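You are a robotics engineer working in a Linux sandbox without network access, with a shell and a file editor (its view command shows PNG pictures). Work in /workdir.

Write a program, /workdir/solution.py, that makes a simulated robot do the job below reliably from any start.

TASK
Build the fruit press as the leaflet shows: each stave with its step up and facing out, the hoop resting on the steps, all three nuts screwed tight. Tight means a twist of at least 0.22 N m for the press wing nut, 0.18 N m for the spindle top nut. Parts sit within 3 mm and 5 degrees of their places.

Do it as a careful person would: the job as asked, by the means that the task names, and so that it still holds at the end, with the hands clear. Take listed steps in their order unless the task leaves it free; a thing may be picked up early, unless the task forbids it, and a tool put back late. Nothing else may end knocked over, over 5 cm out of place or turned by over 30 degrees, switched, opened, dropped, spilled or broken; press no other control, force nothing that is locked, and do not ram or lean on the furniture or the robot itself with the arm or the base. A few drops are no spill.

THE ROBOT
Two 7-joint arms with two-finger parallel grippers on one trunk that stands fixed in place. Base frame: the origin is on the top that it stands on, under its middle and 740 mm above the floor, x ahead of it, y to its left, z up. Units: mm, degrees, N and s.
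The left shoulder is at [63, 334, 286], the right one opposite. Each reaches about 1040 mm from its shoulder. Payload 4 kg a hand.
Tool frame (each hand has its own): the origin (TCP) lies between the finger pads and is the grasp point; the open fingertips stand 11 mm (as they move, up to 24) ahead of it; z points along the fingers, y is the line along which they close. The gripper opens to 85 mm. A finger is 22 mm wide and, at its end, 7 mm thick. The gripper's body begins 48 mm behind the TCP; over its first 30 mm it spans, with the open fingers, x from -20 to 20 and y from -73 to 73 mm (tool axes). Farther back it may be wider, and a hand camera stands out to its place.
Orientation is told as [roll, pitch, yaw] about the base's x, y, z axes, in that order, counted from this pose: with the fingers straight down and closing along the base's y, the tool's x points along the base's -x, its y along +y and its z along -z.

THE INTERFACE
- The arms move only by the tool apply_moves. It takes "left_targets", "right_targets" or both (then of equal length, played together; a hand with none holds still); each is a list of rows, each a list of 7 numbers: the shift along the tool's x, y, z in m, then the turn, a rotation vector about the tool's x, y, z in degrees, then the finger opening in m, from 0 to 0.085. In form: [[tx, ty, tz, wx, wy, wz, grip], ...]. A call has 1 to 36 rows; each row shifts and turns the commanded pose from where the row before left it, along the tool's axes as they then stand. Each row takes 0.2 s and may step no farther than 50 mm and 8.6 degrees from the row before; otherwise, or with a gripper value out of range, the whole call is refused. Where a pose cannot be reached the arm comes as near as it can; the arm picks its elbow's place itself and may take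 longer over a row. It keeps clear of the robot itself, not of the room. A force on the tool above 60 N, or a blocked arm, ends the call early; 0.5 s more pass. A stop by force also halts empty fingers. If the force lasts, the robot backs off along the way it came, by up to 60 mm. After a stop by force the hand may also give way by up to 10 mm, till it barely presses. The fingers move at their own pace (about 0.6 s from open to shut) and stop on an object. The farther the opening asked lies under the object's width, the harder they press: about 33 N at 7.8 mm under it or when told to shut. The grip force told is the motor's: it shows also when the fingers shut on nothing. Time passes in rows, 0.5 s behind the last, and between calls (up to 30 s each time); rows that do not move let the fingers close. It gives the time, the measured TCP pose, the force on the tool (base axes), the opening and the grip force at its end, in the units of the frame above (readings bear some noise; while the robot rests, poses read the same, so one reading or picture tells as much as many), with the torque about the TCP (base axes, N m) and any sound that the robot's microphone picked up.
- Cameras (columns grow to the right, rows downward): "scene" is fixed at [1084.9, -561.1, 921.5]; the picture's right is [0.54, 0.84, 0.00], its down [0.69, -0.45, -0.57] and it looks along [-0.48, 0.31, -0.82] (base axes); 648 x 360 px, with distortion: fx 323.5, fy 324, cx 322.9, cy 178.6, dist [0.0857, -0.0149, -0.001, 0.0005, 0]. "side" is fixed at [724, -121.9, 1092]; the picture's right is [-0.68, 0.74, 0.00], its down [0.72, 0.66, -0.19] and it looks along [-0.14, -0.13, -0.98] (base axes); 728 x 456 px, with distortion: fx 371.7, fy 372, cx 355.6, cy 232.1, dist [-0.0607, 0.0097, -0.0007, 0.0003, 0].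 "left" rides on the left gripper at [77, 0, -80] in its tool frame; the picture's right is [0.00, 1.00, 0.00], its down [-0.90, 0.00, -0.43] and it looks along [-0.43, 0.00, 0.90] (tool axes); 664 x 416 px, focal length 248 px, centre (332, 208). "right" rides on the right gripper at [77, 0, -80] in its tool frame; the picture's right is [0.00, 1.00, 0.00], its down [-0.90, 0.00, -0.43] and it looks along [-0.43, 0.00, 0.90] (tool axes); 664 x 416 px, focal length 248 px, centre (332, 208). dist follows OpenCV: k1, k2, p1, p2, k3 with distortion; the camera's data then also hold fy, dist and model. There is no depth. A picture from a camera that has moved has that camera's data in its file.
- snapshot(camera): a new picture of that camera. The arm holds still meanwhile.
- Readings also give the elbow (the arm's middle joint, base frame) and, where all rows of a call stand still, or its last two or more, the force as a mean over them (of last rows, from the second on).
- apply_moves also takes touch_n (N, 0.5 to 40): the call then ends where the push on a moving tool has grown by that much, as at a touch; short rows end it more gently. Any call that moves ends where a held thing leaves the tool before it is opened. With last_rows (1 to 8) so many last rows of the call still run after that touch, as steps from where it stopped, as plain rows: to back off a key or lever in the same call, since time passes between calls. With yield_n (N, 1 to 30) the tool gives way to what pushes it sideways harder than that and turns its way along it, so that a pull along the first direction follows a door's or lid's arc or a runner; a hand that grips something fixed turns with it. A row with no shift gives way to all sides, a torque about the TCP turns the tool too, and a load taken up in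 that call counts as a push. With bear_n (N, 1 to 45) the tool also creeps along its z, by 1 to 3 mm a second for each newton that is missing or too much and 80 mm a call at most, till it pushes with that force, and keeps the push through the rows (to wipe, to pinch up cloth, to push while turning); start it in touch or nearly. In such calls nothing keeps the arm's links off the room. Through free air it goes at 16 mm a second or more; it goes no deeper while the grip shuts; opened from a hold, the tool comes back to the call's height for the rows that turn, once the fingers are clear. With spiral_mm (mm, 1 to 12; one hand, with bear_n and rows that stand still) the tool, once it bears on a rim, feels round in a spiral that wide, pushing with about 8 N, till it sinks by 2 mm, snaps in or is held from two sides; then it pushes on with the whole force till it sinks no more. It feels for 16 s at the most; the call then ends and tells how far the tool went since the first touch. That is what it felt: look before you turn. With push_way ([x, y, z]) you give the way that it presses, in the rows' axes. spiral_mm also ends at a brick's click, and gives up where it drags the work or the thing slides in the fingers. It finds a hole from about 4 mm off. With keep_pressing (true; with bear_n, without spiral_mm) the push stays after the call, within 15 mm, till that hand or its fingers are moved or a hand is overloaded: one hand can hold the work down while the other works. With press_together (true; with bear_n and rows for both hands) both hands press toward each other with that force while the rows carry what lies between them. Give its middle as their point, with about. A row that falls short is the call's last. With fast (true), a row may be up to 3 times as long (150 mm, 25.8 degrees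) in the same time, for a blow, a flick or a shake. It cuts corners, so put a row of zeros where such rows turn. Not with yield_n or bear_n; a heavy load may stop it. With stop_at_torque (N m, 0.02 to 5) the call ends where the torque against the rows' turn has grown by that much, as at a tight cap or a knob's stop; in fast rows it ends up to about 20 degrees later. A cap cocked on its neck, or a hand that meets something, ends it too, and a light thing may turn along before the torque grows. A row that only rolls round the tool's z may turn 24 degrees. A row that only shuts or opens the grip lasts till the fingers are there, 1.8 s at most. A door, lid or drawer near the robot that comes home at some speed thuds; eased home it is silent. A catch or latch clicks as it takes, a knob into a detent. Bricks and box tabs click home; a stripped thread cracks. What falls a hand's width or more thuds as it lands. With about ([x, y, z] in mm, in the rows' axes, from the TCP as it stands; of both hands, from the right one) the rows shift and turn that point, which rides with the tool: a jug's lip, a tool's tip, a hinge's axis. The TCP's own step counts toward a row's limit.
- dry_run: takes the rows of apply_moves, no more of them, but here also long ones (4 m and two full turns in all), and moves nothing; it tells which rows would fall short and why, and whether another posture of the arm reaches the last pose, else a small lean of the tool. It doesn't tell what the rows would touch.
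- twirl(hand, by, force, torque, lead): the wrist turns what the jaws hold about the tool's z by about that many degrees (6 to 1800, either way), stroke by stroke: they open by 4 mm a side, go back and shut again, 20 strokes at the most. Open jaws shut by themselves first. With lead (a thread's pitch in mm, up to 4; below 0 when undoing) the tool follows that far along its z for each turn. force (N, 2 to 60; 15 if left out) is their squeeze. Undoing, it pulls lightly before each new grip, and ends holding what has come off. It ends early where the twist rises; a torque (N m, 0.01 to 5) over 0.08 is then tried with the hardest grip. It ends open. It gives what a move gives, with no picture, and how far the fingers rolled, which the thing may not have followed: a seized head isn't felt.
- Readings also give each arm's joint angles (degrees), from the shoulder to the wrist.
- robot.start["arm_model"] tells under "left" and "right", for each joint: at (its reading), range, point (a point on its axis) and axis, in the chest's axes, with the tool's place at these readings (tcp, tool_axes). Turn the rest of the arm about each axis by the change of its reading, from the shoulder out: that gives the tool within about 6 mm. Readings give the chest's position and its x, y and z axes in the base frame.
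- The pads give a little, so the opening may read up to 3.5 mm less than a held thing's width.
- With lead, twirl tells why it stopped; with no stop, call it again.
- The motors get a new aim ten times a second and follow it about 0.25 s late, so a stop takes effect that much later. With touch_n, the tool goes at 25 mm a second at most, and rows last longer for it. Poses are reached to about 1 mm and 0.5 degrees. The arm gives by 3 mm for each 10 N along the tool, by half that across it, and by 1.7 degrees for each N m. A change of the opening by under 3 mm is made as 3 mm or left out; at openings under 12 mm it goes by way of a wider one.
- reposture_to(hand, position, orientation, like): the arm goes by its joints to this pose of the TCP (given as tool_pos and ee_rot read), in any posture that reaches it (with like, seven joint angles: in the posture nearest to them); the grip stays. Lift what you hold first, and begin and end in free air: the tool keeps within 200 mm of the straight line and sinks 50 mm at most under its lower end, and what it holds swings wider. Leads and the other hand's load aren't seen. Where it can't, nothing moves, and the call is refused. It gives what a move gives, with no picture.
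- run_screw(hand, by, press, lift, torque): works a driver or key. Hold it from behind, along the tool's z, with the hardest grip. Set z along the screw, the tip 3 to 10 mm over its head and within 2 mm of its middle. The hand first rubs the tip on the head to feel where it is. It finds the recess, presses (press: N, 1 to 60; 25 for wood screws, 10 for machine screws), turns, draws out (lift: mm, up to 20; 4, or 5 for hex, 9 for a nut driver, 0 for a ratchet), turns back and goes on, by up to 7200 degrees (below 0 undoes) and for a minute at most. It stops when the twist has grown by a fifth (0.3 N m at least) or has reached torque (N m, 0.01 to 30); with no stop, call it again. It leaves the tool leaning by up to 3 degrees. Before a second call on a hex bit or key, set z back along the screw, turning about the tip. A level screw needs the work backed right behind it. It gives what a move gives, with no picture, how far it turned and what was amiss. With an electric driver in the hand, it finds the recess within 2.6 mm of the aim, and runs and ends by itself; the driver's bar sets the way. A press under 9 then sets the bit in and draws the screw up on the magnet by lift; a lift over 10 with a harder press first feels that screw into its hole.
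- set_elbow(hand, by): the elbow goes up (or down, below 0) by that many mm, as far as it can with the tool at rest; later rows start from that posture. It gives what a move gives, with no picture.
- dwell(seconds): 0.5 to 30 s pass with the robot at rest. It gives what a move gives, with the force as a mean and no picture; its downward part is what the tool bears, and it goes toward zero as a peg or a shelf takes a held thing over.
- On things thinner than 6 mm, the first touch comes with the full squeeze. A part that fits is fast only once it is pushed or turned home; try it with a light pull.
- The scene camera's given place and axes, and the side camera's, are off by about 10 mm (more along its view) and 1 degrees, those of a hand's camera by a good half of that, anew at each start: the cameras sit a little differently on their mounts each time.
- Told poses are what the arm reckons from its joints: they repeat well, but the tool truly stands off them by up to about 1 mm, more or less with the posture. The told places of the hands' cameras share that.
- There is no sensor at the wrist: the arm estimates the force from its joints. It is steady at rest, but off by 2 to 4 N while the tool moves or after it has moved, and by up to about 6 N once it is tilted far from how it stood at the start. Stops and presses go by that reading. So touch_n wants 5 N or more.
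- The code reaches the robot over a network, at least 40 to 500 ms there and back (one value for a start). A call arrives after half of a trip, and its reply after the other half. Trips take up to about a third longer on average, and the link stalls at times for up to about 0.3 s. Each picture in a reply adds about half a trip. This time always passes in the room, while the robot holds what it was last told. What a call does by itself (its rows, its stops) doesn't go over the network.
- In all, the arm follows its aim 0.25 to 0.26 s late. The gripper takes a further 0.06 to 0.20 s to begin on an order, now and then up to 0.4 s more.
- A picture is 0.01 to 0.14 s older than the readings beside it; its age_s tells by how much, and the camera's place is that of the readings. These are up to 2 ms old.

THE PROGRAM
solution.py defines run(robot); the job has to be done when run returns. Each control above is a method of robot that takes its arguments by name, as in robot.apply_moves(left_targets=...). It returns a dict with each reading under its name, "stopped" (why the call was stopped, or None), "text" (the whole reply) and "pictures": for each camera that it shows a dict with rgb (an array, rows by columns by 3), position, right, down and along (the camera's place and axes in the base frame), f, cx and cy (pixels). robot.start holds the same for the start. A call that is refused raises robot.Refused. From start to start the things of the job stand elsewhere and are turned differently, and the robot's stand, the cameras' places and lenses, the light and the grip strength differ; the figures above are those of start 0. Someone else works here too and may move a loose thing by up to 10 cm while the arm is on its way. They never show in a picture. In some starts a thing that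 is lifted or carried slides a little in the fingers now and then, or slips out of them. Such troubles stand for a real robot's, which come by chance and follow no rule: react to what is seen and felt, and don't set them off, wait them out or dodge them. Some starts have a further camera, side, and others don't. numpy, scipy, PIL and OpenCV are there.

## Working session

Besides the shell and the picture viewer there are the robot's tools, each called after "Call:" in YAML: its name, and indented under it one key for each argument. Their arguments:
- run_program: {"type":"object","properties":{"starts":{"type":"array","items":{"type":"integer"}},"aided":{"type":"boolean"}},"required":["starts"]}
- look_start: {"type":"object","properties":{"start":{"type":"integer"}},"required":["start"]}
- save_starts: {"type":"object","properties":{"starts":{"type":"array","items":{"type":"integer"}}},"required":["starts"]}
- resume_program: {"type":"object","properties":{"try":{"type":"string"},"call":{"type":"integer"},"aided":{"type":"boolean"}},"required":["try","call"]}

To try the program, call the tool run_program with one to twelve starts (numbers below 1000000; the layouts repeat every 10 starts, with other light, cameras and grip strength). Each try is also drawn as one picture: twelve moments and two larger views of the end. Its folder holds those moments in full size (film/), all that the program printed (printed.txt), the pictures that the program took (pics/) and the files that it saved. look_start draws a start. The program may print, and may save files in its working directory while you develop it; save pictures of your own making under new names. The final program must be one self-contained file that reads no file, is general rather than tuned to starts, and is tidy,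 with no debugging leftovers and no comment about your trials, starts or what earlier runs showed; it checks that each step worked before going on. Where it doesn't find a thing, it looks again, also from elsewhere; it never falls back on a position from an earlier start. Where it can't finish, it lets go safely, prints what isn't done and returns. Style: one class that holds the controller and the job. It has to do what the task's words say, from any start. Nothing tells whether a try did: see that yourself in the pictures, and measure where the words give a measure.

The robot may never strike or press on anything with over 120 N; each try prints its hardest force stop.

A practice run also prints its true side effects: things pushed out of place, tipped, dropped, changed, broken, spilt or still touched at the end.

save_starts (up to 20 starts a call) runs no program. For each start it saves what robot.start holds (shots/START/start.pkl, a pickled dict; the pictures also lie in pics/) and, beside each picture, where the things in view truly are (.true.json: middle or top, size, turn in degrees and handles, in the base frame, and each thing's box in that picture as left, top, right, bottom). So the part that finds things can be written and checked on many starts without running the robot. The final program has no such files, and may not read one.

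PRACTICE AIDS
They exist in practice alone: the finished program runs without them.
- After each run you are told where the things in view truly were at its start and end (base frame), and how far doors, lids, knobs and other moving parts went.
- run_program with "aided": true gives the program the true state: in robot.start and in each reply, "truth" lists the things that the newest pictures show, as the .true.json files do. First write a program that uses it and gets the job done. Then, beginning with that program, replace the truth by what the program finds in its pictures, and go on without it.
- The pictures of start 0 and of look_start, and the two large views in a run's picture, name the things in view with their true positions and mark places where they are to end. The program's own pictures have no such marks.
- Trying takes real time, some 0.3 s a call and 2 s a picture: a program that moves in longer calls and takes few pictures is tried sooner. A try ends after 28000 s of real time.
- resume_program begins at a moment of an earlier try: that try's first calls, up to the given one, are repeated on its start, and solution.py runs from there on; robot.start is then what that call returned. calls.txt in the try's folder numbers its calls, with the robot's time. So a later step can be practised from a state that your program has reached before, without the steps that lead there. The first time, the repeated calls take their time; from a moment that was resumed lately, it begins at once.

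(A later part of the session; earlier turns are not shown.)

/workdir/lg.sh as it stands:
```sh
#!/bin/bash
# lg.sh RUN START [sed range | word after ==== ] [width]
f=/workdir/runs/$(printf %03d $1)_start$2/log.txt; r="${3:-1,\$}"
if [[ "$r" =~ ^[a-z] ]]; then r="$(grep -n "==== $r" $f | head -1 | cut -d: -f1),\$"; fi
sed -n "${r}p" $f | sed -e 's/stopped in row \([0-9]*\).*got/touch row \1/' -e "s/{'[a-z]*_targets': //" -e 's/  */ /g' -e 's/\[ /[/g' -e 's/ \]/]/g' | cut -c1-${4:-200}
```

View /workdir/runs/024_start79/film.png

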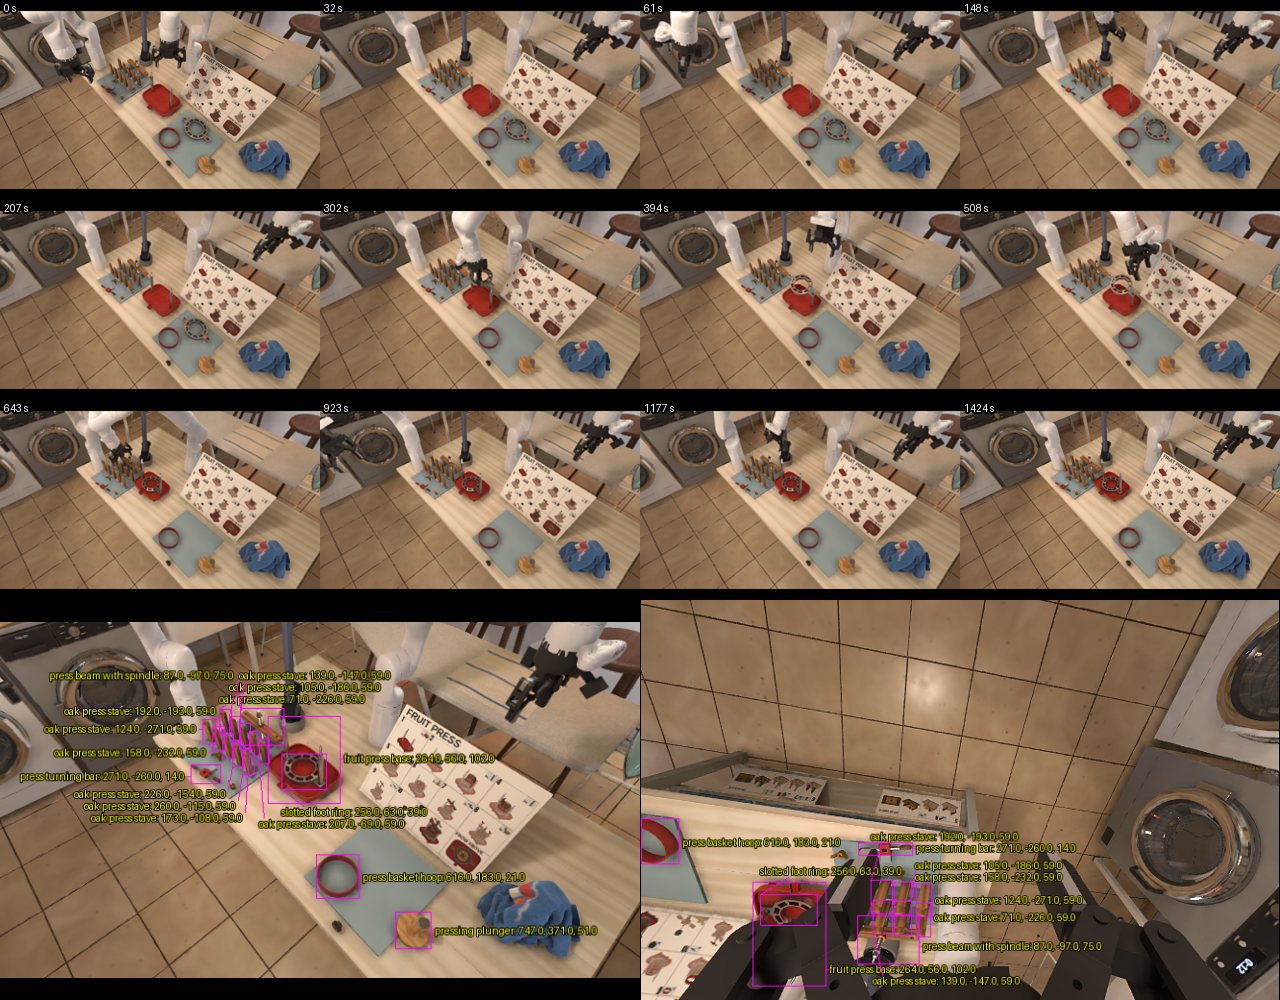

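```bash
cd /workdir && ./lg.sh 24 79 "140,330" 200 | grep -v "snap v" | grep -v "match top nut\|match wing nut\|match hoop\|match plunger\|match bar"
```

```text
#91 t286.2 r change_to.swing_to at [388.1 -564.6 399.9] [0. -0.2 145.] F [0.5 1.8 -1.] Tz -0.16 gap 85.3 0.1 J [-36 12 0 75 0 92 1]
#92 t287.6 l travel.set_fingers 1 at [388.1 565. 399.9] [0. 0.1 -145.2] F [-0.7 -0.9 0.4] Tz -0.06 gap 40.7 0.1 J [-34 12 2 76 0 92 1]
#93 t292.1 l approach.travel 16 at [602.9 329.2 94.4] [0.2 -10.1 90.5] F [-1.1 -1.5 -0.1] Tz 0.04 gap 40.7 0.0 J [-7 47 -23 81 31 60 63]
 approach ring 0.63 n1802 by [0.1, 0.1, -0.7] [-0.3, -0.1, 0.0]
 refit ring 0.61 n619 by [0.2, -0.0, -0.3] [-0.1, -0.4, -0.0]
#95 t296.0 l fetch.grasp 4 10 at [602.6 327.6 38.5] [-0.7 -9.7 89.6] F [-1. -1.9 2.2] Tz 0.06 gap 40.7 0.0 J [-6 51 -21 85 34 52 60]
#96 t297.0 l squeeze.set_fingers 1 at [602.6 327.6 38.5] [-0.7 -9.7 89.5] F [-1.4 -1.5 2.] Tz 0.03 gap 22.9 30.1 J [-6 51 -21 85 34 52 60]
#97 t298.0 l advance.fetch 2 at [602.2 327.8 67.8] [-0.8 -9.6 89.6] F [-1.3 -1.2 -2.1] Tz -0.03 gap 22.9 29.6 J [-7 48 -22 84 33 55 62]
 check_hold ring 0.12 n506 by [-0.4, -0.3, -0.6] [-0.1, -0.2, -0.2]
 slid? 0.26 in tool [2.1, -0.3, 2.7] [0.8, 0.0, -0.7]
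 slid? 0.52 in tool [2.4, 0.2, 0.3] [-0.8, -0.5, -3.2]
 slid? 0.57 in tool [2.4, 0.3, 0.5] [-1.1, -0.4, -3.6]
#99 t301.9 l fit_in.travel 13 at [418.3 123.2 253.2] [-0.1 -9.6 86.1] F [-1.1 -2.3 -1.] Tz -0.02 gap 22.9 29.3 J [13 24 -34 91 21 76 42]
 check_hold ring 0.49 n517 by [-0.1, -0.1, -0.1] [-0.1, 0.0, -0.1]
 refit base 0.44 n368 by [1.1, 1.0, 0.0] [0.0, 0.0, 0.3]
 align ring 0.44 n164 by [0.7, -0.4, 0.0] [0.0, 0.0, 0.0]
#101 t303.6 l advance.fit_in 2 at [418.7 125.6 243.1] [-0.5 -9.6 86.1] F [-2. -3. -0.3] Tz -0.05 gap 22.9 36.6 J [12 25 -34 93 22 74 42]
 check_hold ring 0.44 n518 by [-0.2, -0.0, -0.2] [0.0, 0.0, 0.2]
 refit base 0.46 n353 by [-0.7, 0.2, 0.0] [0.0, 0.0, -0.1]
 align ring 0.47 n155 by [0.4, -0.2, 0.0] [0.0, 0.0, 0.1]
#103 t308.5 l press.press 36 7 at [419. 125.6 184.5] [0. -9.2 85.8] F [-2.5 -0.7 -0.2] Tz -0.1 gap 22.5 35.9 J [13 29 -32 99 24 65 39] 
 >> ["touch row 18"]
#104 t310.3 l press.press 4 11 at [419.1 125.1 183.2] [-0.1 -9.4 85.6] F [-2.1 -0.3 0.4] Tz -0.3 gap 22.5 35.3 J [14 29 -32 99 25 65 39] 
 >> ["touch row 4"]
 PRESSED ring to 121.6 off aim [-0. -0.8 -0.] grip [1.4, -0.0, -1.5] rpy [1.2, 0.5, 3.6]
#105 t311.1 l lower.lower 1 at [418.9 125.4 184.6] [-0.3 -9.2 86.] F [0. -1.2 -12.2] Tz -0.15 gap 22.1 35.1 J [14 29 -32 99 25 64 39]
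 check_hold ring 0.11 n496 by [-0.1, -0.2, -0.3] [0.0, -0.1, 0.2]
 slid? 0.43 in tool [0.8, 0.1, -4.2] [-0.9, 9.0, -0.2]
 slid? 0.31 in tool [-0.8, -0.1, -5.6] [-1.6, 5.9, 0.1]
 refit base 0.43 n365 by [-0.7, 0.4, 0.0] [0.0, 0.0, 0.0]
 align ring 0.41 n154 by [-0.2, -0.0, 0.0] [0.0, 0.0, -0.0]
#107 t313.9 l press.press 32 7 at [417. 122.8 188.] [-1.6 -18.7 85.1] F [-1.7 3.4 -2.2] Tz -0.69 gap 21.2 30.9 J [22 31 -29 96 30 72 32] 
 >> ["touch row 8"]
#108 t315.3 l press.press 4 11 at [417.1 122.5 187.6] [-1.3 -19. 85.1] F [-3. 4.8 7.6] Tz -0.73 gap 21.2 31.6 J [23 32 -29 95 31 73 32]
 PRESSED ring to 129.4 off aim [-2.7 -0.4 -7.2] grip [5.2, 0.5, 1.6] rpy [2.1, -8.5, 3.6]
#109 t316.1 l lower.lower 1 at [417.2 122.7 188.1] [-1.6 -18.7 85.4] F [-1.3 2.8 -4.4] Tz -0.46 gap 21.2 31.5 J [22 31 -29 95 30 72 32]
 check_hold ring 0.12 n470 by [0.2, 0.2, -0.7] [-0.0, -0.1, -0.2]
 slid? 0.31 in tool [3.4, -0.4, 1.5] [1.1, 11.6, 0.3]
 slid? 0.22 in tool [-2.9, -1.2, 3.7] [5.1, 4.4, 5.1]
 refit base 0.42 n349 by [-0.3, 0.2, 0.0] [0.0, 0.0, 1.0]
 align ring 0.43 n174 by [-0.1, 0.0, 0.0] [0.0, 0.0, -0.0]
#111 t317.8 l press.press 32 7 at [416.6 122.1 190.2] [-1.1 -24.6 85.4] F [-1.9 -0.2 -0.9] Tz -0.22 gap 20.4 30.0 J [27 34 -27 92 33 78 30] 
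 >> ["touch row 3"]
#112 t319.2 l press.press 4 11 at [417.3 119.5 186.8] [0. -29.9 85.9] F [0.9 -0.1 5.7] Tz -0.37 gap 21.2 23.5 J [31 38 -26 88 34 84 28]
 PRESSED ring to 128.1 off aim [-2.8 -1.6 -5.5] grip [7.6, 0.5, 0.5] rpy [1.1, -20.2, 2.9]
#113 t320.0 l lower.lower 1 at [417.1 120. 188.] [-0.3 -29.9 86.] F [2.4 -2.5 -5.2] Tz -0.37 gap 20.8 23.0 J [31 38 -26 88 34 84 27]
 check_hold ring 0.13 n476 by [-0.0, -0.1, -0.3] [-0.0, 0.1, 0.0]
 slid? 0.33 in tool [3.1, -0.2, 0.5] [0.6, 9.8, 0.6]
 slid? 0.24 in tool [-2.9, -0.1, 6.0] [2.7, 5.4, 4.1]
 refit base 0.39 n392 by [-0.8, -0.8, 0.0] [0.0, 0.0, 0.9]
 align ring 0.42 n196 by [-0.1, 0.0, 0.0] [0.0, 0.0, -0.1]
#115 t322.0 l press.press 32 7 at [417.3 118.9 189.5] [-0.7 -39.7 88.7] F [1.5 -1.6 -3.4] Tz -0.41 gap 21.6 24.6 J [37 43 -22 82 36 94 24] 
 >> ["touch row 4"]
#116 t323.4 l press.press 4 11 at [417.5 118.2 187.3] [-0.8 -40.3 89.4] F [4. -1.9 5.] Tz -0.47 gap 21.6 25.5 J [37 44 -22 82 36 94 23]
 PRESSED ring to 127.6 off aim [-4.2 -0.8 -4.5] grip [9.4, 0.6, -0.3] rpy [0.9, -29.9, 2.1]
#117 t324.2 l lower.lower 1 at [417.4 118.7 188.8] [-1. -40.3 89.5] F [3.7 -1.2 -4.7] Tz -0.6 gap 21.6 26.0 J [37 44 -22 82 36 94 23]
 check_hold ring 0.11 n472 by [-0.0, -0.3, -0.0] [0.0, 0.1, 0.1]
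 slid? 0.38 in tool [9.6, -0.1, -1.2] [-0.2, 16.0, -0.4]
 slid? 0.29 in tool [-3.6, -0.3, -0.3] [1.0, 4.6, 1.7]
 refit base 0.38 n358 by [0.1, 0.4, 0.0] [0.0, 0.0, 0.4]
 align ring 0.44 n191 by [-0.3, 0.2, 0.0] [0.0, 0.0, -0.1]
#119 t326.7 l press.press 32 7 at [416.3 117.3 189.5] [-0.7 -55.8 89.7] F [1.1 -3. -1.8] Tz -0.6 gap 21.2 23.4 J [44 53 -17 74 40 107 22] 
 >> ["touch row 7"]
#120 t328.1 l press.press 4 11 at [416.9 116.5 186.5] [-0.2 -55.9 89.5] F [3.7 -4.9 6.8] Tz -0.5 gap 21.2 24.2 J [44 54 -17 73 39 107 23]
#121 t329.6 l press.press 6 11 at [416.6 115. 177.3] [-0.1 -56.1 89.4] F [-1.4 -0.7 2.9] Tz -0.16 gap 22.1 35.8 J [45 55 -17 73 39 106 22] 
 >> ["touch row 1"]
 PRESSED ring to 114.8 off aim [2.2 -0.1 -3.3] grip [10.5, 0.7, -3.7] rpy [0.9, -46.0, 2.2]
#122 t330.4 l lower.lower 1 at [416.8 115.8 180.5] [0.4 -55.8 88.9] F [-0.7 -0.2 -9.9] Tz -0.33 gap 21.6 34.5 J [44 54 -17 73 39 107 23]
 check_hold ring 0.10 n94 by [0.0, 0.1, 0.5] [-0.0, -0.0, -0.1]
 slid? 0.19 in tool [8.5, 0.6, -4.0] [-0.4, 12.4, 0.8]
 slid? 0.81 in tool [-8.0, 2.3, -0.3] [1.2, 4.2, 10.3]
 refit base 0.37 n287 by [-0.6, 1.1, 0.0] [0.0, 0.0, 1.8]
 align ring 0.40 n145 by [-0.0, 0.0, 0.0] [0.0, 0.0, 0.0]
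#124 t332.6 l press.press 31 7 at [412.5 118.9 187.5] [-16.6 -59. 111.3] F [-8.6 -1.5 -1.1] Tz -0.3 gap 12.4 3.8 J [47 56 -12 70 37 111 13] 
 >> ["touch row 6"]
#125 t334.0 l press.press 4 11 at [413.7 119.3 183.9] [-16.3 -59. 111.4] F [-9.4 -2.9 5.1] Tz -0.18 gap 12.4 3.4 J [47 57 -12 70 37 110 13]
#126 t335.2 l press.press 5 11 at [413.3 119.7 182.5] [-16.5 -59.1 111.6] F [-6.4 -0.1 0.5] Tz 0.07 gap 12.0 2.5 J [47 57 -12 70 37 110 13] 
 >> ["touch row 1"]
 PRESSED ring to 120.5 off aim [-4.8 2.2 -4.4] grip [10.8, 0.8, -3.1] rpy [11.5, -49.0, -13.6]
#127 t336.6 l lower.lower 1 at [416.2 120.8 187.9] [-17. -58.8 112.] F [-2.1 -1.2 3.3] Tz -0.31 gap 14.5 0.1 J [46 56 -12 70 38 111 14]
Setback with the ring: it slipped out of the fingers.
#129 t337.9 l let_go.set_fingers 1 at [416.1 120.8 187.7] [-16.9 -58.8 111.9] F [-2.3 -1.2 3.4] Tz -0.31 gap 40.3 0.1 J [46 56 -12 70 38 111 14]
#130 t338.9 l let_go.rise 2 at [416.1 120.7 217.7] [-16.9 -58.7 111.9] F [-0.8 -2.1 2.6] Tz -0.11 gap 40.3 0.0 J [48 54 -8 69 36 112 18]
#131 t343.0 l peek.travel 15 at [411.7 74. 175.2] [23.8 18. 7.6] F [-2.2 1.3 15.6] Tz -0.21 gap 42.0 5.7 J [18 54 -46 68 30 101 114]
#132 t345.2 l travel.set_fingers 1 at [411.7 74. 175.5] [24.2 18.2 7.5] F [-1.7 -2.2 0.6] Tz -0.27 gap 85.3 0.1 J [19 54 -46 68 30 101 114]
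#134 t348.9 l peek.travel 12 at [477. 195.8 112.9] [-1.4 56.1 29.1] F [-0.1 -1.3 1.] Tz -0.17 gap 85.3 0.0 J [-18 74 -48 59 6 100 129]
 recognise ring 0.00 n0 by [0.0, 0.0, 0.0] [0.0, -0.0, 0.0]
 match ring near [365, 132, 21] 20t 0.10 n1199 [373.5, 157.5, 31.8] rpy [1.3, -2.5, -127.0] 0.7s
 match ring near [374, 158, 44] 16t 0.12 n1177 [389.3, 185.8, 50.8] rpy [8.8, 5.4, 16.1] 0.8s
 match ring near [365, 132, 21] 954t 0.06 n573 [376.0, 125.7, 48.7] rpy [-123.0, -32.6, 178.1] 4.3s
 match ring near [372, 116, 43] 16t 0.08 n398 [358.4, 128.3, 30.0] rpy [161.4, 71.1, 44.3] 0.5s
 match ring near [285, 139, 40] 20t 0.05 n726 [277.9, 169.4, 9.6] rpy [4.1, -0.2, -127.3] 0.7s
 match ring near [277, 170, 22] 16t 0.05 n601 [287.4, 199.8, -8.6] rpy [10.4, -11.5, -126.1] 0.7s
 match ring near [285, 139, 40] 954t 0.08 n275 [271.3, 133.4, 17.9] rpy [-169.9, 76.5, 81.6] 4.7s
 match ring near [268, 122, 15] 16t 0.06 n204 [260.5, 127.3, -0.7] rpy [-163.5, 79.3, 88.1] 0.5s
 match ring near [483, 163, 40] 20t 0.04 n653 [496.3, 137.9, 6.0] rpy [1.5, -2.7, -153.7] 0.8s
 match ring near [497, 138, 18] 16t 0.04 n803 [517.7, 123.7, 3.0] rpy [-7.6, 6.3, -8.0] 0.7s
 match ring near [483, 163, 40] 954t 0.15 n959 [516.4, 163.5, 47.8] rpy [123.2, -1.4, -46.0] 7.4s
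 match ring near [509, 156, 41] 16t 0.18 n807 [542.6, 148.7, 45.0] rpy [126.3, -4.0, -47.6] 1.4s
EXAMINED ring False None
#136 t372.7 l travel.withdraw 1 at [476.3 196.1 150.5] [-1.4 55.8 29.2] F [-0.2 -1. 1.3] Tz -0.23 gap 85.3 0.0 J [-18 70 -50 59 5 103 128]
#137 t374.5 l travel.withdraw 3 at [476.9 196.2 249.6] [-1.4 55.7 29.2] F [-1.3 -2.1 -0.3] Tz -0.24 gap 85.3 0.1 J [-18 63 -52 55 0 112 122]
#138 t379.7 l overview.travel 23 at [301.8 -67.6 385.9] [0.3 25.5 -165.] F [-1.5 -2.1 -0.6] Tz 0.07 gap 85.3 0.1 J [76 18 2 76 25 86 -91]
#140 t384.4 l overview.travel 20 at [355.1 -24. 383.6] [-0.1 25.6 44.9] F [-0.1 -1.9 -0.1] Tz -0.12 gap 85.3 0.1 J [20 23 -22 71 -17 90 95]
#142 t388.2 l overview.travel 15 at [569.8 97.8 379.8] [0.1 45.3 155.2] F [-1.5 -1.2 1.6] Tz 0.23 gap 85.3 0.0 J [24 6 0 104 -2 25 2]
#144 t391.2 l overview.travel 9 at [479. 406.6 385.6] [-0.3 25.5 105.] F [0.9 -2.4 1.9] Tz -0.05 gap 85.3 0.0 J [-35 17 -10 77 -22 90 101]
#146 t393.7 l overview.travel 8 at [378.6 219.5 396.3] [-0.3 10.4 159.9] F [0.8 -0.3 0.1] Tz -0.03 gap 85.3 0.2 J [-21 -4 -36 94 -3 79 6]
#148 t397.1 l overview.travel 13 at [499.7 341.1 384.1] [0.1 25.2 -105.] F [-0.4 -2.5 1.5] Tz -0.18 gap 85.3 0.0 J [-5 17 -29 80 33 90 -100]
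 match ring near [134, -84, 10] 20t 0.01 n90 [165.5, -70.8, -20.3] rpy [0.6, -0.7, -46.3] 1.4s
 match ring near [618, 189, 22] 20t 0.14 n2697 [623.6, 189.0, -5.9] rpy [-3.0, -0.0, 96.9] 2.1s
 match ring near [680, 586, 10] 20t 0.16 n2030 [697.1, 606.1, 10.7] rpy [1.5, 1.1, 73.0] 1.3s
WORLD 
 base [364.5, 132.2, 0.0] rpy [0.0, 0.0, 48.6] 
 rack [198.8, -118.7, 0.0] rpy [0.0, 0.0, 45.6] 
 mat [612.2, 284.2, 0.0] rpy [0.0, 0.0, 45.0] 
 leaflet [467.4, 399.7, 0.0] rpy [0.0, 0.0, 43.8] 
 ring None 
 hoop [615.8, 184.2, 8.0] rpy [-0.0, 0.0, 0.0] 
 plunger [742.4, 367.2, 6.1] rpy [6.4, 6.3, 90.8] 
 beam [122.3, -43.9, 53.6] rpy [0.0, 0.0, 45.6] 
 wing nut [211.9, -187.1, 17.4] rpy [93.2, -2.9, 63.0] 
 wing nut None 
 bar [298.0, -216.2, 5.3] rpy [-0.0, 0.0, 56.4] 
 top nut [755.2, 177.9, 9.0] rpy [60.2, -1.4, -125.3]
#150 t409.3 l peek.travel 9 at [685.3 543.2 175.6] [4.1 26.4 -88.6] F [-1.3 -2.3 0.2] Tz -0.05 gap 85.3 0.1 J [-15 50 -18 61 43 70 -102]
#152 t412.9 l peek.travel 13 at [651.5 483.8 123.4] [-51.9 12.3 164.6] F [-0.3 -1.2 1.5] Tz 0.28 gap 85.3 0.1 J [-1 49 -14 97 85 60 -62]
 recognise ring 0.12 n1289 by [0.1, 1.0, 0.3] [0.2, 1.0, 0.9]
 match ring near [697, 606, 23] 20t 0.08 n1319 [668.2, 619.5, -8.1] rpy [4.3, -1.7, 136.6] 0.7s
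 match ring near [669, 620, 4] 16t 0.06 n1356 [661.5, 625.8, -23.0] rpy [12.5, -7.2, 136.3] 0.7s
 match ring near [697, 606, 23] 954t 0.08 n1054 [680.1, 611.7, 21.3] rpy [-42.5, -76.8, -106.4] 6.4s
 match ring near [690, 618, 23] 16t 0.08 n588 [673.6, 633.8, 7.3] rpy [-67.9, -74.2, -83.7] 0.6s
 match ring near [654, 613, 10] 20t 0.05 n1243 [652.6, 614.4, -19.9] rpy [-1.8, -0.7, 134.0] 0.7s
 match ring near [652, 614, -8] 16t 0.05 n1132 [652.1, 614.3, -19.8] rpy [-4.1, 0.2, -153.3] 0.7s
 match ring near [654, 613, 10] 954t 0.09 n384 [633.1, 618.9, 22.7] rpy [8.2, 81.1, -161.2] 5.2s
 match ring near [621, 617, 25] 16t 0.07 n595 [621.0, 651.8, 6.9] rpy [-62.4, 75.0, 129.9] 0.5s
EXAMINED ring False None
#154 t431.4 l peek.travel 9 at [602.8 155.9 176.2] [-7.2 15.6 -152.6] F [-1.2 -1.6 1.8] Tz -0.01 gap 85.3 0.0 J [9 44 -33 77 42 70 -80]
#156 t435.0 l peek.travel 9 at [622. 244.2 170.] [-0.2 -16.7 -89.6] F [-1.3 -2.2 0.1] Tz 0.18 gap 85.3 0.2 J [-18 46 -35 73 9 64 -101]
 recognise ring 0.12 n971 by [-0.4, 0.0, -2.0] [0.1, 1.6, 0.2]
 match ring near [623, 189, 15] 20t 0.11 n845 [609.8, 187.7, -2.5] rpy [-2.9, -1.9, -79.7] 0.8s
 match ring near [610, 188, 9] 16t 0.13 n827 [611.1, 182.3, -0.8] rpy [5.6, -6.1, -80.0] 0.8s
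 match ring near [623, 189, 15] 954t 0.08 n355 [606.3, 189.6, 10.9] rpy [-167.0, 11.3, 112.3] 5.8s
 match ring near [605, 186, -1] 16t 0.08 n477 [631.7, 190.8, 16.6] rpy [167.0, 19.1, -1.6] 0.6s
 match ring near [605, 195, 10] 20t 0.10 n811 [625.1, 181.4, -3.5] rpy [1.7, -1.4, -162.6] 0.8s
 match ring near [625, 182, 8] 16t 0.12 n748 [604.9, 187.6, -6.4] rpy [-1.1, 1.3, -91.3] 1.4s
 match ring near [605, 195, 10] 954t 0.12 n608 [628.8, 191.9, 27.0] rpy [175.4, -16.4, -160.3] 5.4s
 match ring near [625, 192, 16] 16t 0.07 n424 [621.5, 182.0, 13.7] rpy [170.5, -23.8, -158.3] 0.6s
EXAMINED ring False None
#158 t455.6 l peek.travel 21 at [161.5 -120.8 167.5] [-8.5 19.3 -122.9] F [-1.8 -2.4 -1.3] Tz -0.04 gap 85.3 0.0 J [62 48 -38 73 29 90 -160]
#160 t460.3 l peek.travel 13 at [185.8 -11.3 165.9] [-14.5 -13.3 -65.9] F [0.1 -1. -0.5] Tz -0.09 gap 85.3 0.0 J [25 17 -36 126 -12 30 -162]
 recognise ring 0.11 n583 by [0.0, -0.3, 0.7] [-2.5, -2.9, 2.5]
 match ring near [165, -71, 12] 20t 0.11 n829 [166.3, -97.1, 19.9] rpy [-3.6, 0.9, 45.4] 0.8s
 match ring near [166, -96, 32] 16t 0.12 n871 [167.4, -97.0, 22.7] rpy [-12.2, 1.4, 45.1] 1.1s
 match ring near [165, -71, 12] 954t 0.10 n349 [160.9, -92.9, 17.1] rpy [120.3, -0.3, -134.4] 6.5s
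 match ring near [153, -86, 11] 16t 0.08 n377 [170.2, -65.6, 34.3] rpy [156.6, -63.0, 164.9] 0.6s
 match ring near [97, -114, 10] 20t 0.09 n555 [67.5, -120.3, -3.5] rpy [-2.4, 0.4, 172.7] 0.8s
 match ring near [67, -121, 8] 16t 0.10 n737 [90.0, -127.5, 12.3] rpy [4.5, -5.9, -41.5] 0.7s
 match ring near [97, -114, 10] 954t 0.09 n303 [115.1, -131.1, 28.1] rpy [130.5, -78.7, 4.6] 6.5s
 match ring near [123, -140, 27] 16t 0.08 n449 [138.4, -108.4, 48.9] rpy [-112.3, -64.0, -114.9] 0.6s
EXAMINED ring False None
```

```bash
cd /workdir && grep -n "snap v03[2-9]\|snap v04[0-6]" runs/024_start79/log.txt; cat tool.py; cat src/c_vision.py
```

```text
143:#94 snap v032
149:#98 snap v033
155:#100 snap v034
160:#102 snap v035
170:#106 snap v036
181:#110 snap v037
192:#114 snap v038
203:#118 snap v039
216:#123 snap v040
229:#128 snap v041
235:#133 snap v042
237:#135 snap v043
255:#139 snap v044
257:#141 snap v045
259:#143 snap v046
"""offline helpers for the logged pictures"""
import sys, json, os, types, numpy as np, cv2, glob
S=types.ModuleType('S'); exec(compile(''.join(open(f).read() for f in sorted(glob.glob('/workdir/src/[a-y]_*.py'))),'src','exec'),S.__dict__)
globals().update({k:v for k,v in vars(S).items() if not k.startswith('__')})
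np.set_printoptions(precision=1,suppress=True,linewidth=200)
def show(T): return 'None' if T is None else f'{np.round(T[:3,3],1).tolist()} rpy {np.round(Rotation.from_matrix(T[:3,:3]).as_euler("xyz",degrees=True),1).tolist()}'
def delta(A,B): return f'{np.round((B-A)[:3,3],1).tolist()} {np.round(rotation_vector(B@inverse(A)),1).tolist()}'
_f=make_fixtures(); TH={t.name:t for t in [*_f,make_ring(),make_stave(_f[1],RACK_SLOTS[0]),make_hoop(),make_plunger(),make_beam(_f[1]),make_wing_nut(82),make_bar(),make_top_nut()]}
def rd(run,start): return f'/workdir/runs/{run:03d}_start{start}'
def load(run,start,n):
    p=f'{rd(run,start)}/v{n:03d}'; d=json.load(open(p+'.json')); d['rgb']=np.ascontiguousarray(cv2.imread(p+'.png')[:,:,::-1])
    v=make_view(d,np.array(d['mount']),np.array(d['table'],np.float32)); v.state=d['state']; v.hand=d['hand']; v.gap=d['state'][v.hand+'_finger_gap']; mask_fingers(v,v.gap)
    v.things=[(n,np.array(T)) for n,T in d['things'] if n!='robot']; v.tool=v.told@inverse(CAMERA); return v
def draw(v,items=None,centre=None,half=None,zoom=3,gain=1.0):
    items=[(TH[n].shape,T) for n,T in v.things] if items is None else items
    H,W=v.rgb.shape[:2]; x0,y0,x1,y1=0,0,W,H
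    if centre is not None:
        c=project(v,np.array(centre,float)) if len(centre)==3 else np.array(centre); hx,hy=(half,half) if np.isscalar(half) else half
        x0,y0=int(np.clip(c[0]-hx,0,W-2*hx)),int(np.clip(c[1]-hy,0,H-2*hy)); x1,y1=x0+2*hx,y0+2*hy
    im=cv2.resize(np.clip(v.rgb[y0:y1,x0:x1,::-1]*gain,0,255).astype(np.uint8),None,fx=zoom,fy=zoom,interpolation=cv2.INTER_CUBIC)
    for i,(s,T) in enumerate(items):
        P,_=visible_edges(s,T,v.pose[:3,3],[o for j,o in enumerate(items) if j!=i] if len(items)>3 else ()); px=project(v,place(T,P))
        for p in px[in_sight(v,px)] if len(px) else (): cv2.circle(im,tuple(np.int32((p+.5-(x0,y0))*zoom)),1 if zoom>1.5 else 0,[(0,255,0),(255,0,255),(255,255,0)][i%3 if len(items)<4 else 0],-1)
    return im
def sheet(ims,cols,name='/tmp/o.png'):
    h,w=max(i.shape[0] for i in ims),max(i.shape[1] for i in ims); rows=-(-len(ims)//cols); o=np.zeros((rows*h,cols*w,3),np.uint8)
    for k,i in enumerate(ims): o[k//cols*h:k//cols*h+i.shape[0],k%cols*w:k%cols*w+i.shape[1]]=i
    cv2.imwrite(name,o)
def held(v,name): return min((T for n,T in v.things if n==name),key=lambda T:distance(middle_of(TH[name],T),v.tool[:3,3]))
import re
def episodes(run,start,name):
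    """per hold: picture numbers of the check_holds, and the log lines"""
    out=[]; cur=None; last=None
    for l in open(rd(run,start)+'/log.txt'):
        if l.startswith('PLAN'):
            cur=Record(name=' '.join(l.split()[1:3]).replace(' right','').replace(' left',''),plan=l,views=[],lines=[]); out.append(cur)
        m=re.search(r'snap v(\d+)',l)
        if m: last=int(m.group(1))
        if cur:
            cur.lines.append(l)
            if 'check_hold' in l and l.startswith('      '): cur.views.append(last)
    return [e for e in out if e.name==name and e.views]
def tool_of(line):
    a=[np.array(x.split(),float) for x in re.findall(r'\[([-\d. ]+)\]',line.split(' at ')[1])[:2]]
    return shift(*a[0])@turn(Z,a[1][2])@turn(Y,a[1][1])@turn(X,a[1][0])@DOWN



# ---------------------------------------------------------------- pictures
#
# A view holds a picture, its camera's pose (x right, y down, z along the view),
# its lens, and a mask of the pixels that the robot's own fingers leave free.

# The share of a shape's edges that has to show: of a thing that is expected there, of one that is sought,
# and to end the search.
SEEN, FOUND, CLEAR = 0.25, 0.33, 0.45


def make_view(picture, mount=np.eye(4), table=None):
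    rgb = picture["rgb"]
    told = frame(picture["position"], picture["along"], picture["right"])
    lab = cv2.cvtColor(rgb.astype(np.float32) / 255, cv2.COLOR_RGB2Lab)
    return Record(rgb=rgb, lab=cv2.GaussianBlur(lab, (0, 0), 0.6), told=told, pose=told @ mount,
                  focal=np.array([picture["f"], picture.get("fy", picture["f"])]),
                  centre=np.array([picture["cx"], picture["cy"]]) - 0.5,
                  dist=np.asarray(picture.get("dist", np.zeros(5)), float),
                  free=np.ones(rgb.shape[:2], np.uint8), slopes={}, table=table)


def project(view, points):
    local = place(inverse(view.pose), points)
    flat = local[..., :2] / np.maximum(local[..., 2:], 1.0)
    if view.dist.any():
        r2 = np.minimum((flat ** 2).sum(axis=-1, keepdims=True), 2.0)
        flat = flat * (1 + view.dist[0] * r2 + view.dist[1] * r2 ** 2)
    return np.where(local[..., 2:] > 1, flat * view.focal + view.centre, -1e4)


def sample(image, pixels, smooth=cv2.INTER_LINEAR):
    """The image at these pixels, zero outside."""
    flat = pixels.reshape(-1, 2).astype(np.float32)
    padded = np.zeros((len(flat) // 1024 + 1, 1024, 2), np.float32)
    padded.reshape(-1, 2)[:len(flat)] = np.clip(flat, -100, 5000)
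    values = cv2.remap(image, padded, None, smooth)
    return values.reshape(-1, *image.shape[2:])[:len(flat)].reshape(pixels.shape[:-1] + image.shape[2:])


def in_sight(view, pixels, border=3):
    size = np.array(view.free.shape[::-1])
    inside = ((pixels > border) & (pixels < size - 1 - border)).all(axis=-1)
    return inside & (sample(view.free, pixels, cv2.INTER_NEAREST) > 0)


def edge_pixels(view, points, ways):
    """Pixels of edge points, the normals of the edges there, and how many pixels a millimetre of them takes."""
    pixels = project(view, points)
    along = (project(view, points + 0.2 * ways) - pixels) / 0.2
    return pixels, unit(along[..., ::-1] * (-1, 1)), np.linalg.norm(along, axis=-1)


def find_edges(view, pixels, normals, reach):
    """Offset along each normal to the likeliest edge within reach pixels, and its contrast."""
    steps = np.arange(-2 * np.ceil(reach) - 3, 2 * np.ceil(reach) + 4) / 2
    along = np.stack([normals[:, 1], -normals[:, 0]], axis=1)
    scan = pixels[:, None] + steps[:, None] * normals[:, None]
    profile = sum(sample(view.lab, scan + k * along[:, None], cv2.INTER_CUBIC) for k in (-1, 0, 1)) / 3
    slope = np.linalg.norm(profile[:, 2:] - profile[:, :-2], axis=2)
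    before, middle, after = slope[:, :-2], slope[:, 1:-1], slope[:, 2:]
    steps = steps[2:-2]
    peak = (middle >= before) & (middle > after) & in_sight(view, scan[:, 2:-2])
    merit = np.where(peak, np.sqrt(middle) * np.exp(-(steps / reach) ** 2), 0)
    best = np.arange(len(pixels)), merit.argmax(axis=1)
    a, b, c = before[best], middle[best], after[best]
    offset = steps[best[1]] + 0.25 * np.clip((c - a) / np.maximum(2 * b - a - c, 1e-6), -1, 1)
    return offset, np.where(merit[best] > 0, b, 0)


def fit(s, T, views, spread, reaches=(8, 5, 3, 2, 1.5, 1.5), others=(), axes=None):
    """Move the shape from pose T till its edges lie on those in the views.

    spread is how far the pose may be off, along and about the axes of the pose `axes` (by default
    the shape's own); 0 holds that freedom fixed. The result has the pose, the number of edge points
    and the share of them that found an edge. In that share the edges that look large count most,
    and it is less for a shape that others mostly hide.
    """
    spread = np.asarray(spread, float)
    axes = T if axes is None else axes
    grip = inverse(axes) @ T
    x = np.zeros(6)

    def pose(x):
        return axes @ shift(*x[:3] * spread[:3]) @ turn(x[3:] * spread[3:]) @ grip

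    for reach in reaches:
        now, nudged, measures = pose(x), [pose(x + 1e-3 * e) for e in np.eye(6)], []
        for view in views:
            points, ways = visible_edges(s, now, view.pose[:3, 3], others)
            pixels, normals, scales = edge_pixels(view, place(now, points), ways @ now[:3, :3].T)
            points, pixels, normals, scales = (v[in_sight(view, pixels)] for v in (points, pixels, normals, scales))
            slopes = [((project(view, place(n, points)) - pixels) * normals).sum(axis=1) / 1e-3 for n in nudged]
            measures.append((np.stack(slopes, axis=1), *find_edges(view, pixels, normals, reach), scales))
        slope, offset, contrast, scale = map(np.concatenate, zip(*measures))
        count = len(offset)
        if count < 8:
            return Record(pose=T, share=0.0, count=count)
        trust = contrast ** 2 / (contrast ** 2 + 3.0 ** 2)
        step = np.zeros(6)
        for width in (0.6, 0.4, 0.3, 0.3):
            weight = trust / (1 + ((offset - slope @ step) / (width * reach)) ** 2) ** 2
            normal = slope.T * weight @ slope + np.eye(6)
            step = np.linalg.solve(normal, slope.T @ (weight * offset) - x)
        x = x + step
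    hits = count * np.average(trust * np.exp(-((offset - slope @ step) / 0.8) ** 2), weights=scale ** 2)
    unhidden = sum(in_sight(view, project(view, place(now, visible_edges(s, now, view.pose[:3, 3])[0]))).sum()
                   for view in views if others)
    return Record(pose=pose(x), share=float(hits / max(count, 0.45 * unhidden, 40)), count=count)


def slope_map(view, blur):
    """Per pixel, the products of the colour slopes, scaled so that a clear edge counts 1."""
    if blur not in view.slopes:
        gx, gy = (cv2.Sobel(view.lab, cv2.CV_32F, *d, scale=0.125) for d in ((1, 0), (0, 1)))
        xx, xy, yy = ((a * b).sum(axis=2) for a, b in ((gx, gx), (gx, gy), (gy, gy)))
        products = np.dstack([xx - yy, 2 * xy]) * (view.free / (xx + yy + 3.0 ** 2))[..., None]
        view.slopes[blur] = cv2.GaussianBlur(products.astype(np.float32), (0, 0), blur) * np.float32(1 + 0.6 * blur)
    return view.slopes[blur]


def in_the_way(others, views, centre, radius):
    """Those of the shapes and poses that may hide a ball from these views."""
    sight = np.concatenate([np.linspace((*centre, radius), (*view.pose[:3, 3], 0), 30) for view in views])
    return [(s, T) for s, T in others if gaps_to(s, T, sight[None], 8)[0] < 8]


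def sweep(s, poses, shifts, views, blur, others=()):
    """Score each pose at each shift by how well the shape's edges run along those in the views."""
    scores = np.zeros((len(poses), len(shifts)))
    for i, T in enumerate(poses):
        total = 1e-6
        for view in views:
            points, ways = visible_edges(s, T, view.pose[:3, 3], others, most=130)
            points = place(T, points)
            n = edge_pixels(view, points, ways @ T[:3, :3].T)[1]
            pixels = project(view, points + shifts[:, None])
            doubled = np.c_[n[:, 0] ** 2 - n[:, 1] ** 2, 2 * n[:, 0] * n[:, 1]]
            scores[i] += (sample(slope_map(view, blur), pixels) * doubled).sum(axis=(1, 2))
            total = total + in_sight(view, pixels).sum(axis=1) + 20
        scores[i] /= total
    return scores


def likeliest(fits):
    return max(fits, key=lambda result: result.share)


def search(s, poses, shifts, views, blur, spread, others=(), keep=6, axes=None):
    """The best fit from among the best of these poses and shifts."""
    middle, size = (hulls(s).low + hulls(s).high) / 2, distance(hulls(s).low, hulls(s).high) / 2
    others = in_the_way(others, views, place(poses[0], middle), size + np.abs(shifts).max())
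    scores = sweep(s, poses, shifts, views, blur, others)
    results = []
    for i in np.argsort(-scores.max(axis=1))[:keep]:
        T = shift(*shifts[scores[i].argmax()]) @ poses[i]
        pivot = shift(*place(T, middle)) if axes is None else axes
        results.append(fit(s, T, views, spread, (2.5 * blur, 1.7 * blur, 3, 2, 1.5), others, pivot))
    return likeliest(results)


# A colour is told by the limits of log(red / green), log(green / blue) and log(brightness),
# each less that of the table top in the same camera.
COLOURS = {
    "red": ((0.3, 3), (-0.5, 0.25), (-3, 1)),
    "oak": ((0.07, 0.45), (0.16, 0.55), (-1.7, 0.3)),
    "brass": ((-0.3, 0.45), (0.52, 4), (-2, 1)),
    "blue": ((-0.5, -0.1), (-0.45, -0.1), (-1.2, 0.3)),
    "iron": ((-0.24, 0), (-0.28, -0.03), (-2.5, -0.45)),
    "black": ((-0.16, 0.2), (-0.3, 0.06), (-5, -1.0)),
    "white": ((-0.2, -0.025), (-0.22, -0.065), (-0.5, 1))}


def shades(rgb):
    return np.log(rgb + np.float32(4)) @ np.array([(1, 0, 1 / 3), (-1, 1, 1 / 3), (0, -1, 1 / 3)], np.float32)


def table_shade(views):
    """The shade of the table top, which is most of what is bright in front of the robot."""
    pixels = [project(view, grid(330, 15) + 330 * X) for view in views]
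    seen = np.concatenate([shades(sample(view.rgb, p))[in_sight(view, p)] for view, p in zip(views, pixels)])
    return np.median(seen[seen[:, 2] > np.median(seen[:, 2]) - 0.15], axis=0)


def colour_map(view, colour):
    """For each pixel, from 0 to 1, whether it has this colour."""
    low, high = np.array(COLOURS[colour], np.float32).T
    shade = shades(cv2.GaussianBlur(view.rgb, (0, 0), 0.7)) - view.table
    return np.clip(np.minimum(shade - low, high - shade).min(axis=2) / 0.06 + 0.5, 0, 1)


def altered(view, **changes):
    return Record(**{**vars(view), "slopes": {}, **changes})


def favouring(view, colour):
    """The view, with the edges that touch this colour counting most in a sweep."""
    near = cv2.dilate(cv2.blur(colour_map(view, colour), (3, 3)), np.ones((7, 7)))
    return altered(view, free=view.free * (0.25 + 0.75 * near))


def uncovered(view, solids):
    """The view's free pixels, less those that these solids cover."""
    free = view.free.copy()
    for solid in solids:
        pixels = project(view, solid)
        pixels = pixels[pixels[:, 0] > -1e4]
        if len(pixels) > 2:
            cv2.fillConvexPoly(free, cv2.convexHull(np.int32(np.round(pixels))), 0)
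    return cv2.erode(free, np.ones((3, 3)))


def sightings(thing, views, area, heights, known):
    """Points in the area where the views agree on the thing's colour, which no known thing accounts for."""
    step = max(thing.girth / 5, np.ptp(area[:, :2], axis=0).max() / 260)
    plane = np.dstack(np.meshgrid(*[np.arange(v.min(), v.max(), step) for v in area.T[:2]], 0))
    width = 2 * round(thing.girth / step) + 1
    disc = cv2.GaussianBlur(np.pad(cv2.getStructuringElement(cv2.MORPH_ELLIPSE, (width, width)), 2) * 1.0, (0, 0), 1)
    colours = [colour_map(view, thing.colour) for view in views]
    solids = [(place(t.pose, solid), t.colour == thing.colour) for t in known for solid in t.shape.solids]
    layers = []
    for z in heights:
        covers = [solid if alike else np.maximum(solid, (-1e4, -1e4, z)) for solid, alike in solids
                  if alike or solid[:, 2].max() > z + 3]
        sums = np.zeros((*plane.shape[:2], 3))
        for view, colour in zip(views, colours):
            free = uncovered(view, covers)
            seen = sample(np.dstack([colour * free, free]), project(view, plane + z * Z))
            seen = cv2.filter2D(seen, -1, disc / disc.sum(), borderType=cv2.BORDER_CONSTANT)
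            sums += np.dstack([seen, np.sqrt(np.maximum(seen[..., 0] * seen[..., 1], 0))])
        agreed = (sums[..., 2] / (sums[..., 1] + 0.3)) ** 2
        around = cv2.blur(agreed, (3 * width, 3 * width), borderType=cv2.BORDER_REPLICATE)
        layers.append(agreed - around if thing.tumbles else agreed)
    merit, best = np.max(layers, axis=0) * (outside(area, plane) < 0), np.argmax(layers, axis=0)
    peaks = np.argwhere((merit == ndimage.maximum_filter(merit, width)) & (merit > max(0.02, 0.12 * merit.max())))
    return [plane[i, j] + heights[best[i, j]] * Z for i, j in sorted(peaks, key=lambda peak: -merit[tuple(peak)])]


def tint(thing, pose, views, others):
    """How much of the thing at this pose has its colour, in the view that shows that best."""
    points = np.vstack([(solid + solid.mean(axis=0)) / 2 for solid in thing.shape.solids])
    points, shares = place(pose, points[np.linalg.norm(points - thing.middle, axis=1) < thing.girth]), []
    for view in views:
        pixels = project(view, points)
        free = np.all([in_sight(view, pixels), *(~hidden(s, T, view.pose[:3, 3], points) for s, T in others)], axis=0)
        if free.sum() > 3:
            shares.append(sample(colour_map(view, thing.colour), pixels[free]).mean())
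    return max(shares, default=1.0)


def pixel_size(views, point):
    return np.median([distance(view.pose[:3, 3], point) / view.focal[0] for view in views])


def weighed(part, result, views, others):
    """The fit, counting less where the part would be sunk in others, afloat, or, if it is small, off its colour."""
    core = np.array([[(*place(result.pose, solid.mean(axis=0)), 0) for solid in part.shape.solids]])
    skin = place_balls(result.pose[None], outline_balls(part.shape))
    depth = -min([core[0, :, 2].min(), *(gaps_to(s, T, core, 1)[0] for s, T in others)])
    afloat = min([skin[0, :, 2].min(), *(gaps_to(s, T, skin, 30)[0] for s, T in others)])
    belief = 1 - max(depth, afloat / 2 - 2 * pixel_size(views, result.pose[:3, 3])) / 12
    if part.girth < 20:
        belief = min(belief, 3 * tint(part, result.pose, views, others))
    return Record(pose=result.pose, share=result.share * np.clip(belief, 0.4, 1), count=result.count)


def match(thing, s, point, turns, views, others):
    """The best fit of the thing's shape s, in one of these turns, with the middle of its colour near the point."""
    views = [view for view in views if in_sight(view, project(view, point + grid(thing.girth, thing.girth))).any()]
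    poses = [shift(*point) @ R @ shift(*-thing.middle) for R in turns]
    if not views:
        return Record(pose=poses[0], share=0.0, count=0)
    pixel = pixel_size(views, point)
    doubt = max(0.4 * thing.girth, thing.slack) + 4 * pixel + 3
    blur = int(np.clip(round(max(doubt / 7, thing.radius / 20) / pixel), 2, 4))
    step = 1.6 * blur * pixel
    if thing.tumbles:
        shifts, spread = grid(doubt, step, both_ways(0, max(1.5 * step, 0.3 * thing.girth))), (4, 4, 4, 8, 8, 8)
    else:
        poses, shifts, spread = [lifted(T, -T[2, 3]) for T in poses], grid(thing.girth, step), (9, 9, 0, 0, 0, 4)
    best = search(s, poses, shifts, [favouring(view, thing.colour) for view in views], blur, spread, others)
    rivals = [fit(s, best.pose @ T, views, spread, (3, 2, 1.5), others, shift(*point)) for T in thing.lookalikes]
    best = likeliest([best, *rivals])
    return weighed(thing, best, views, others) if thing.tumbles else best
```

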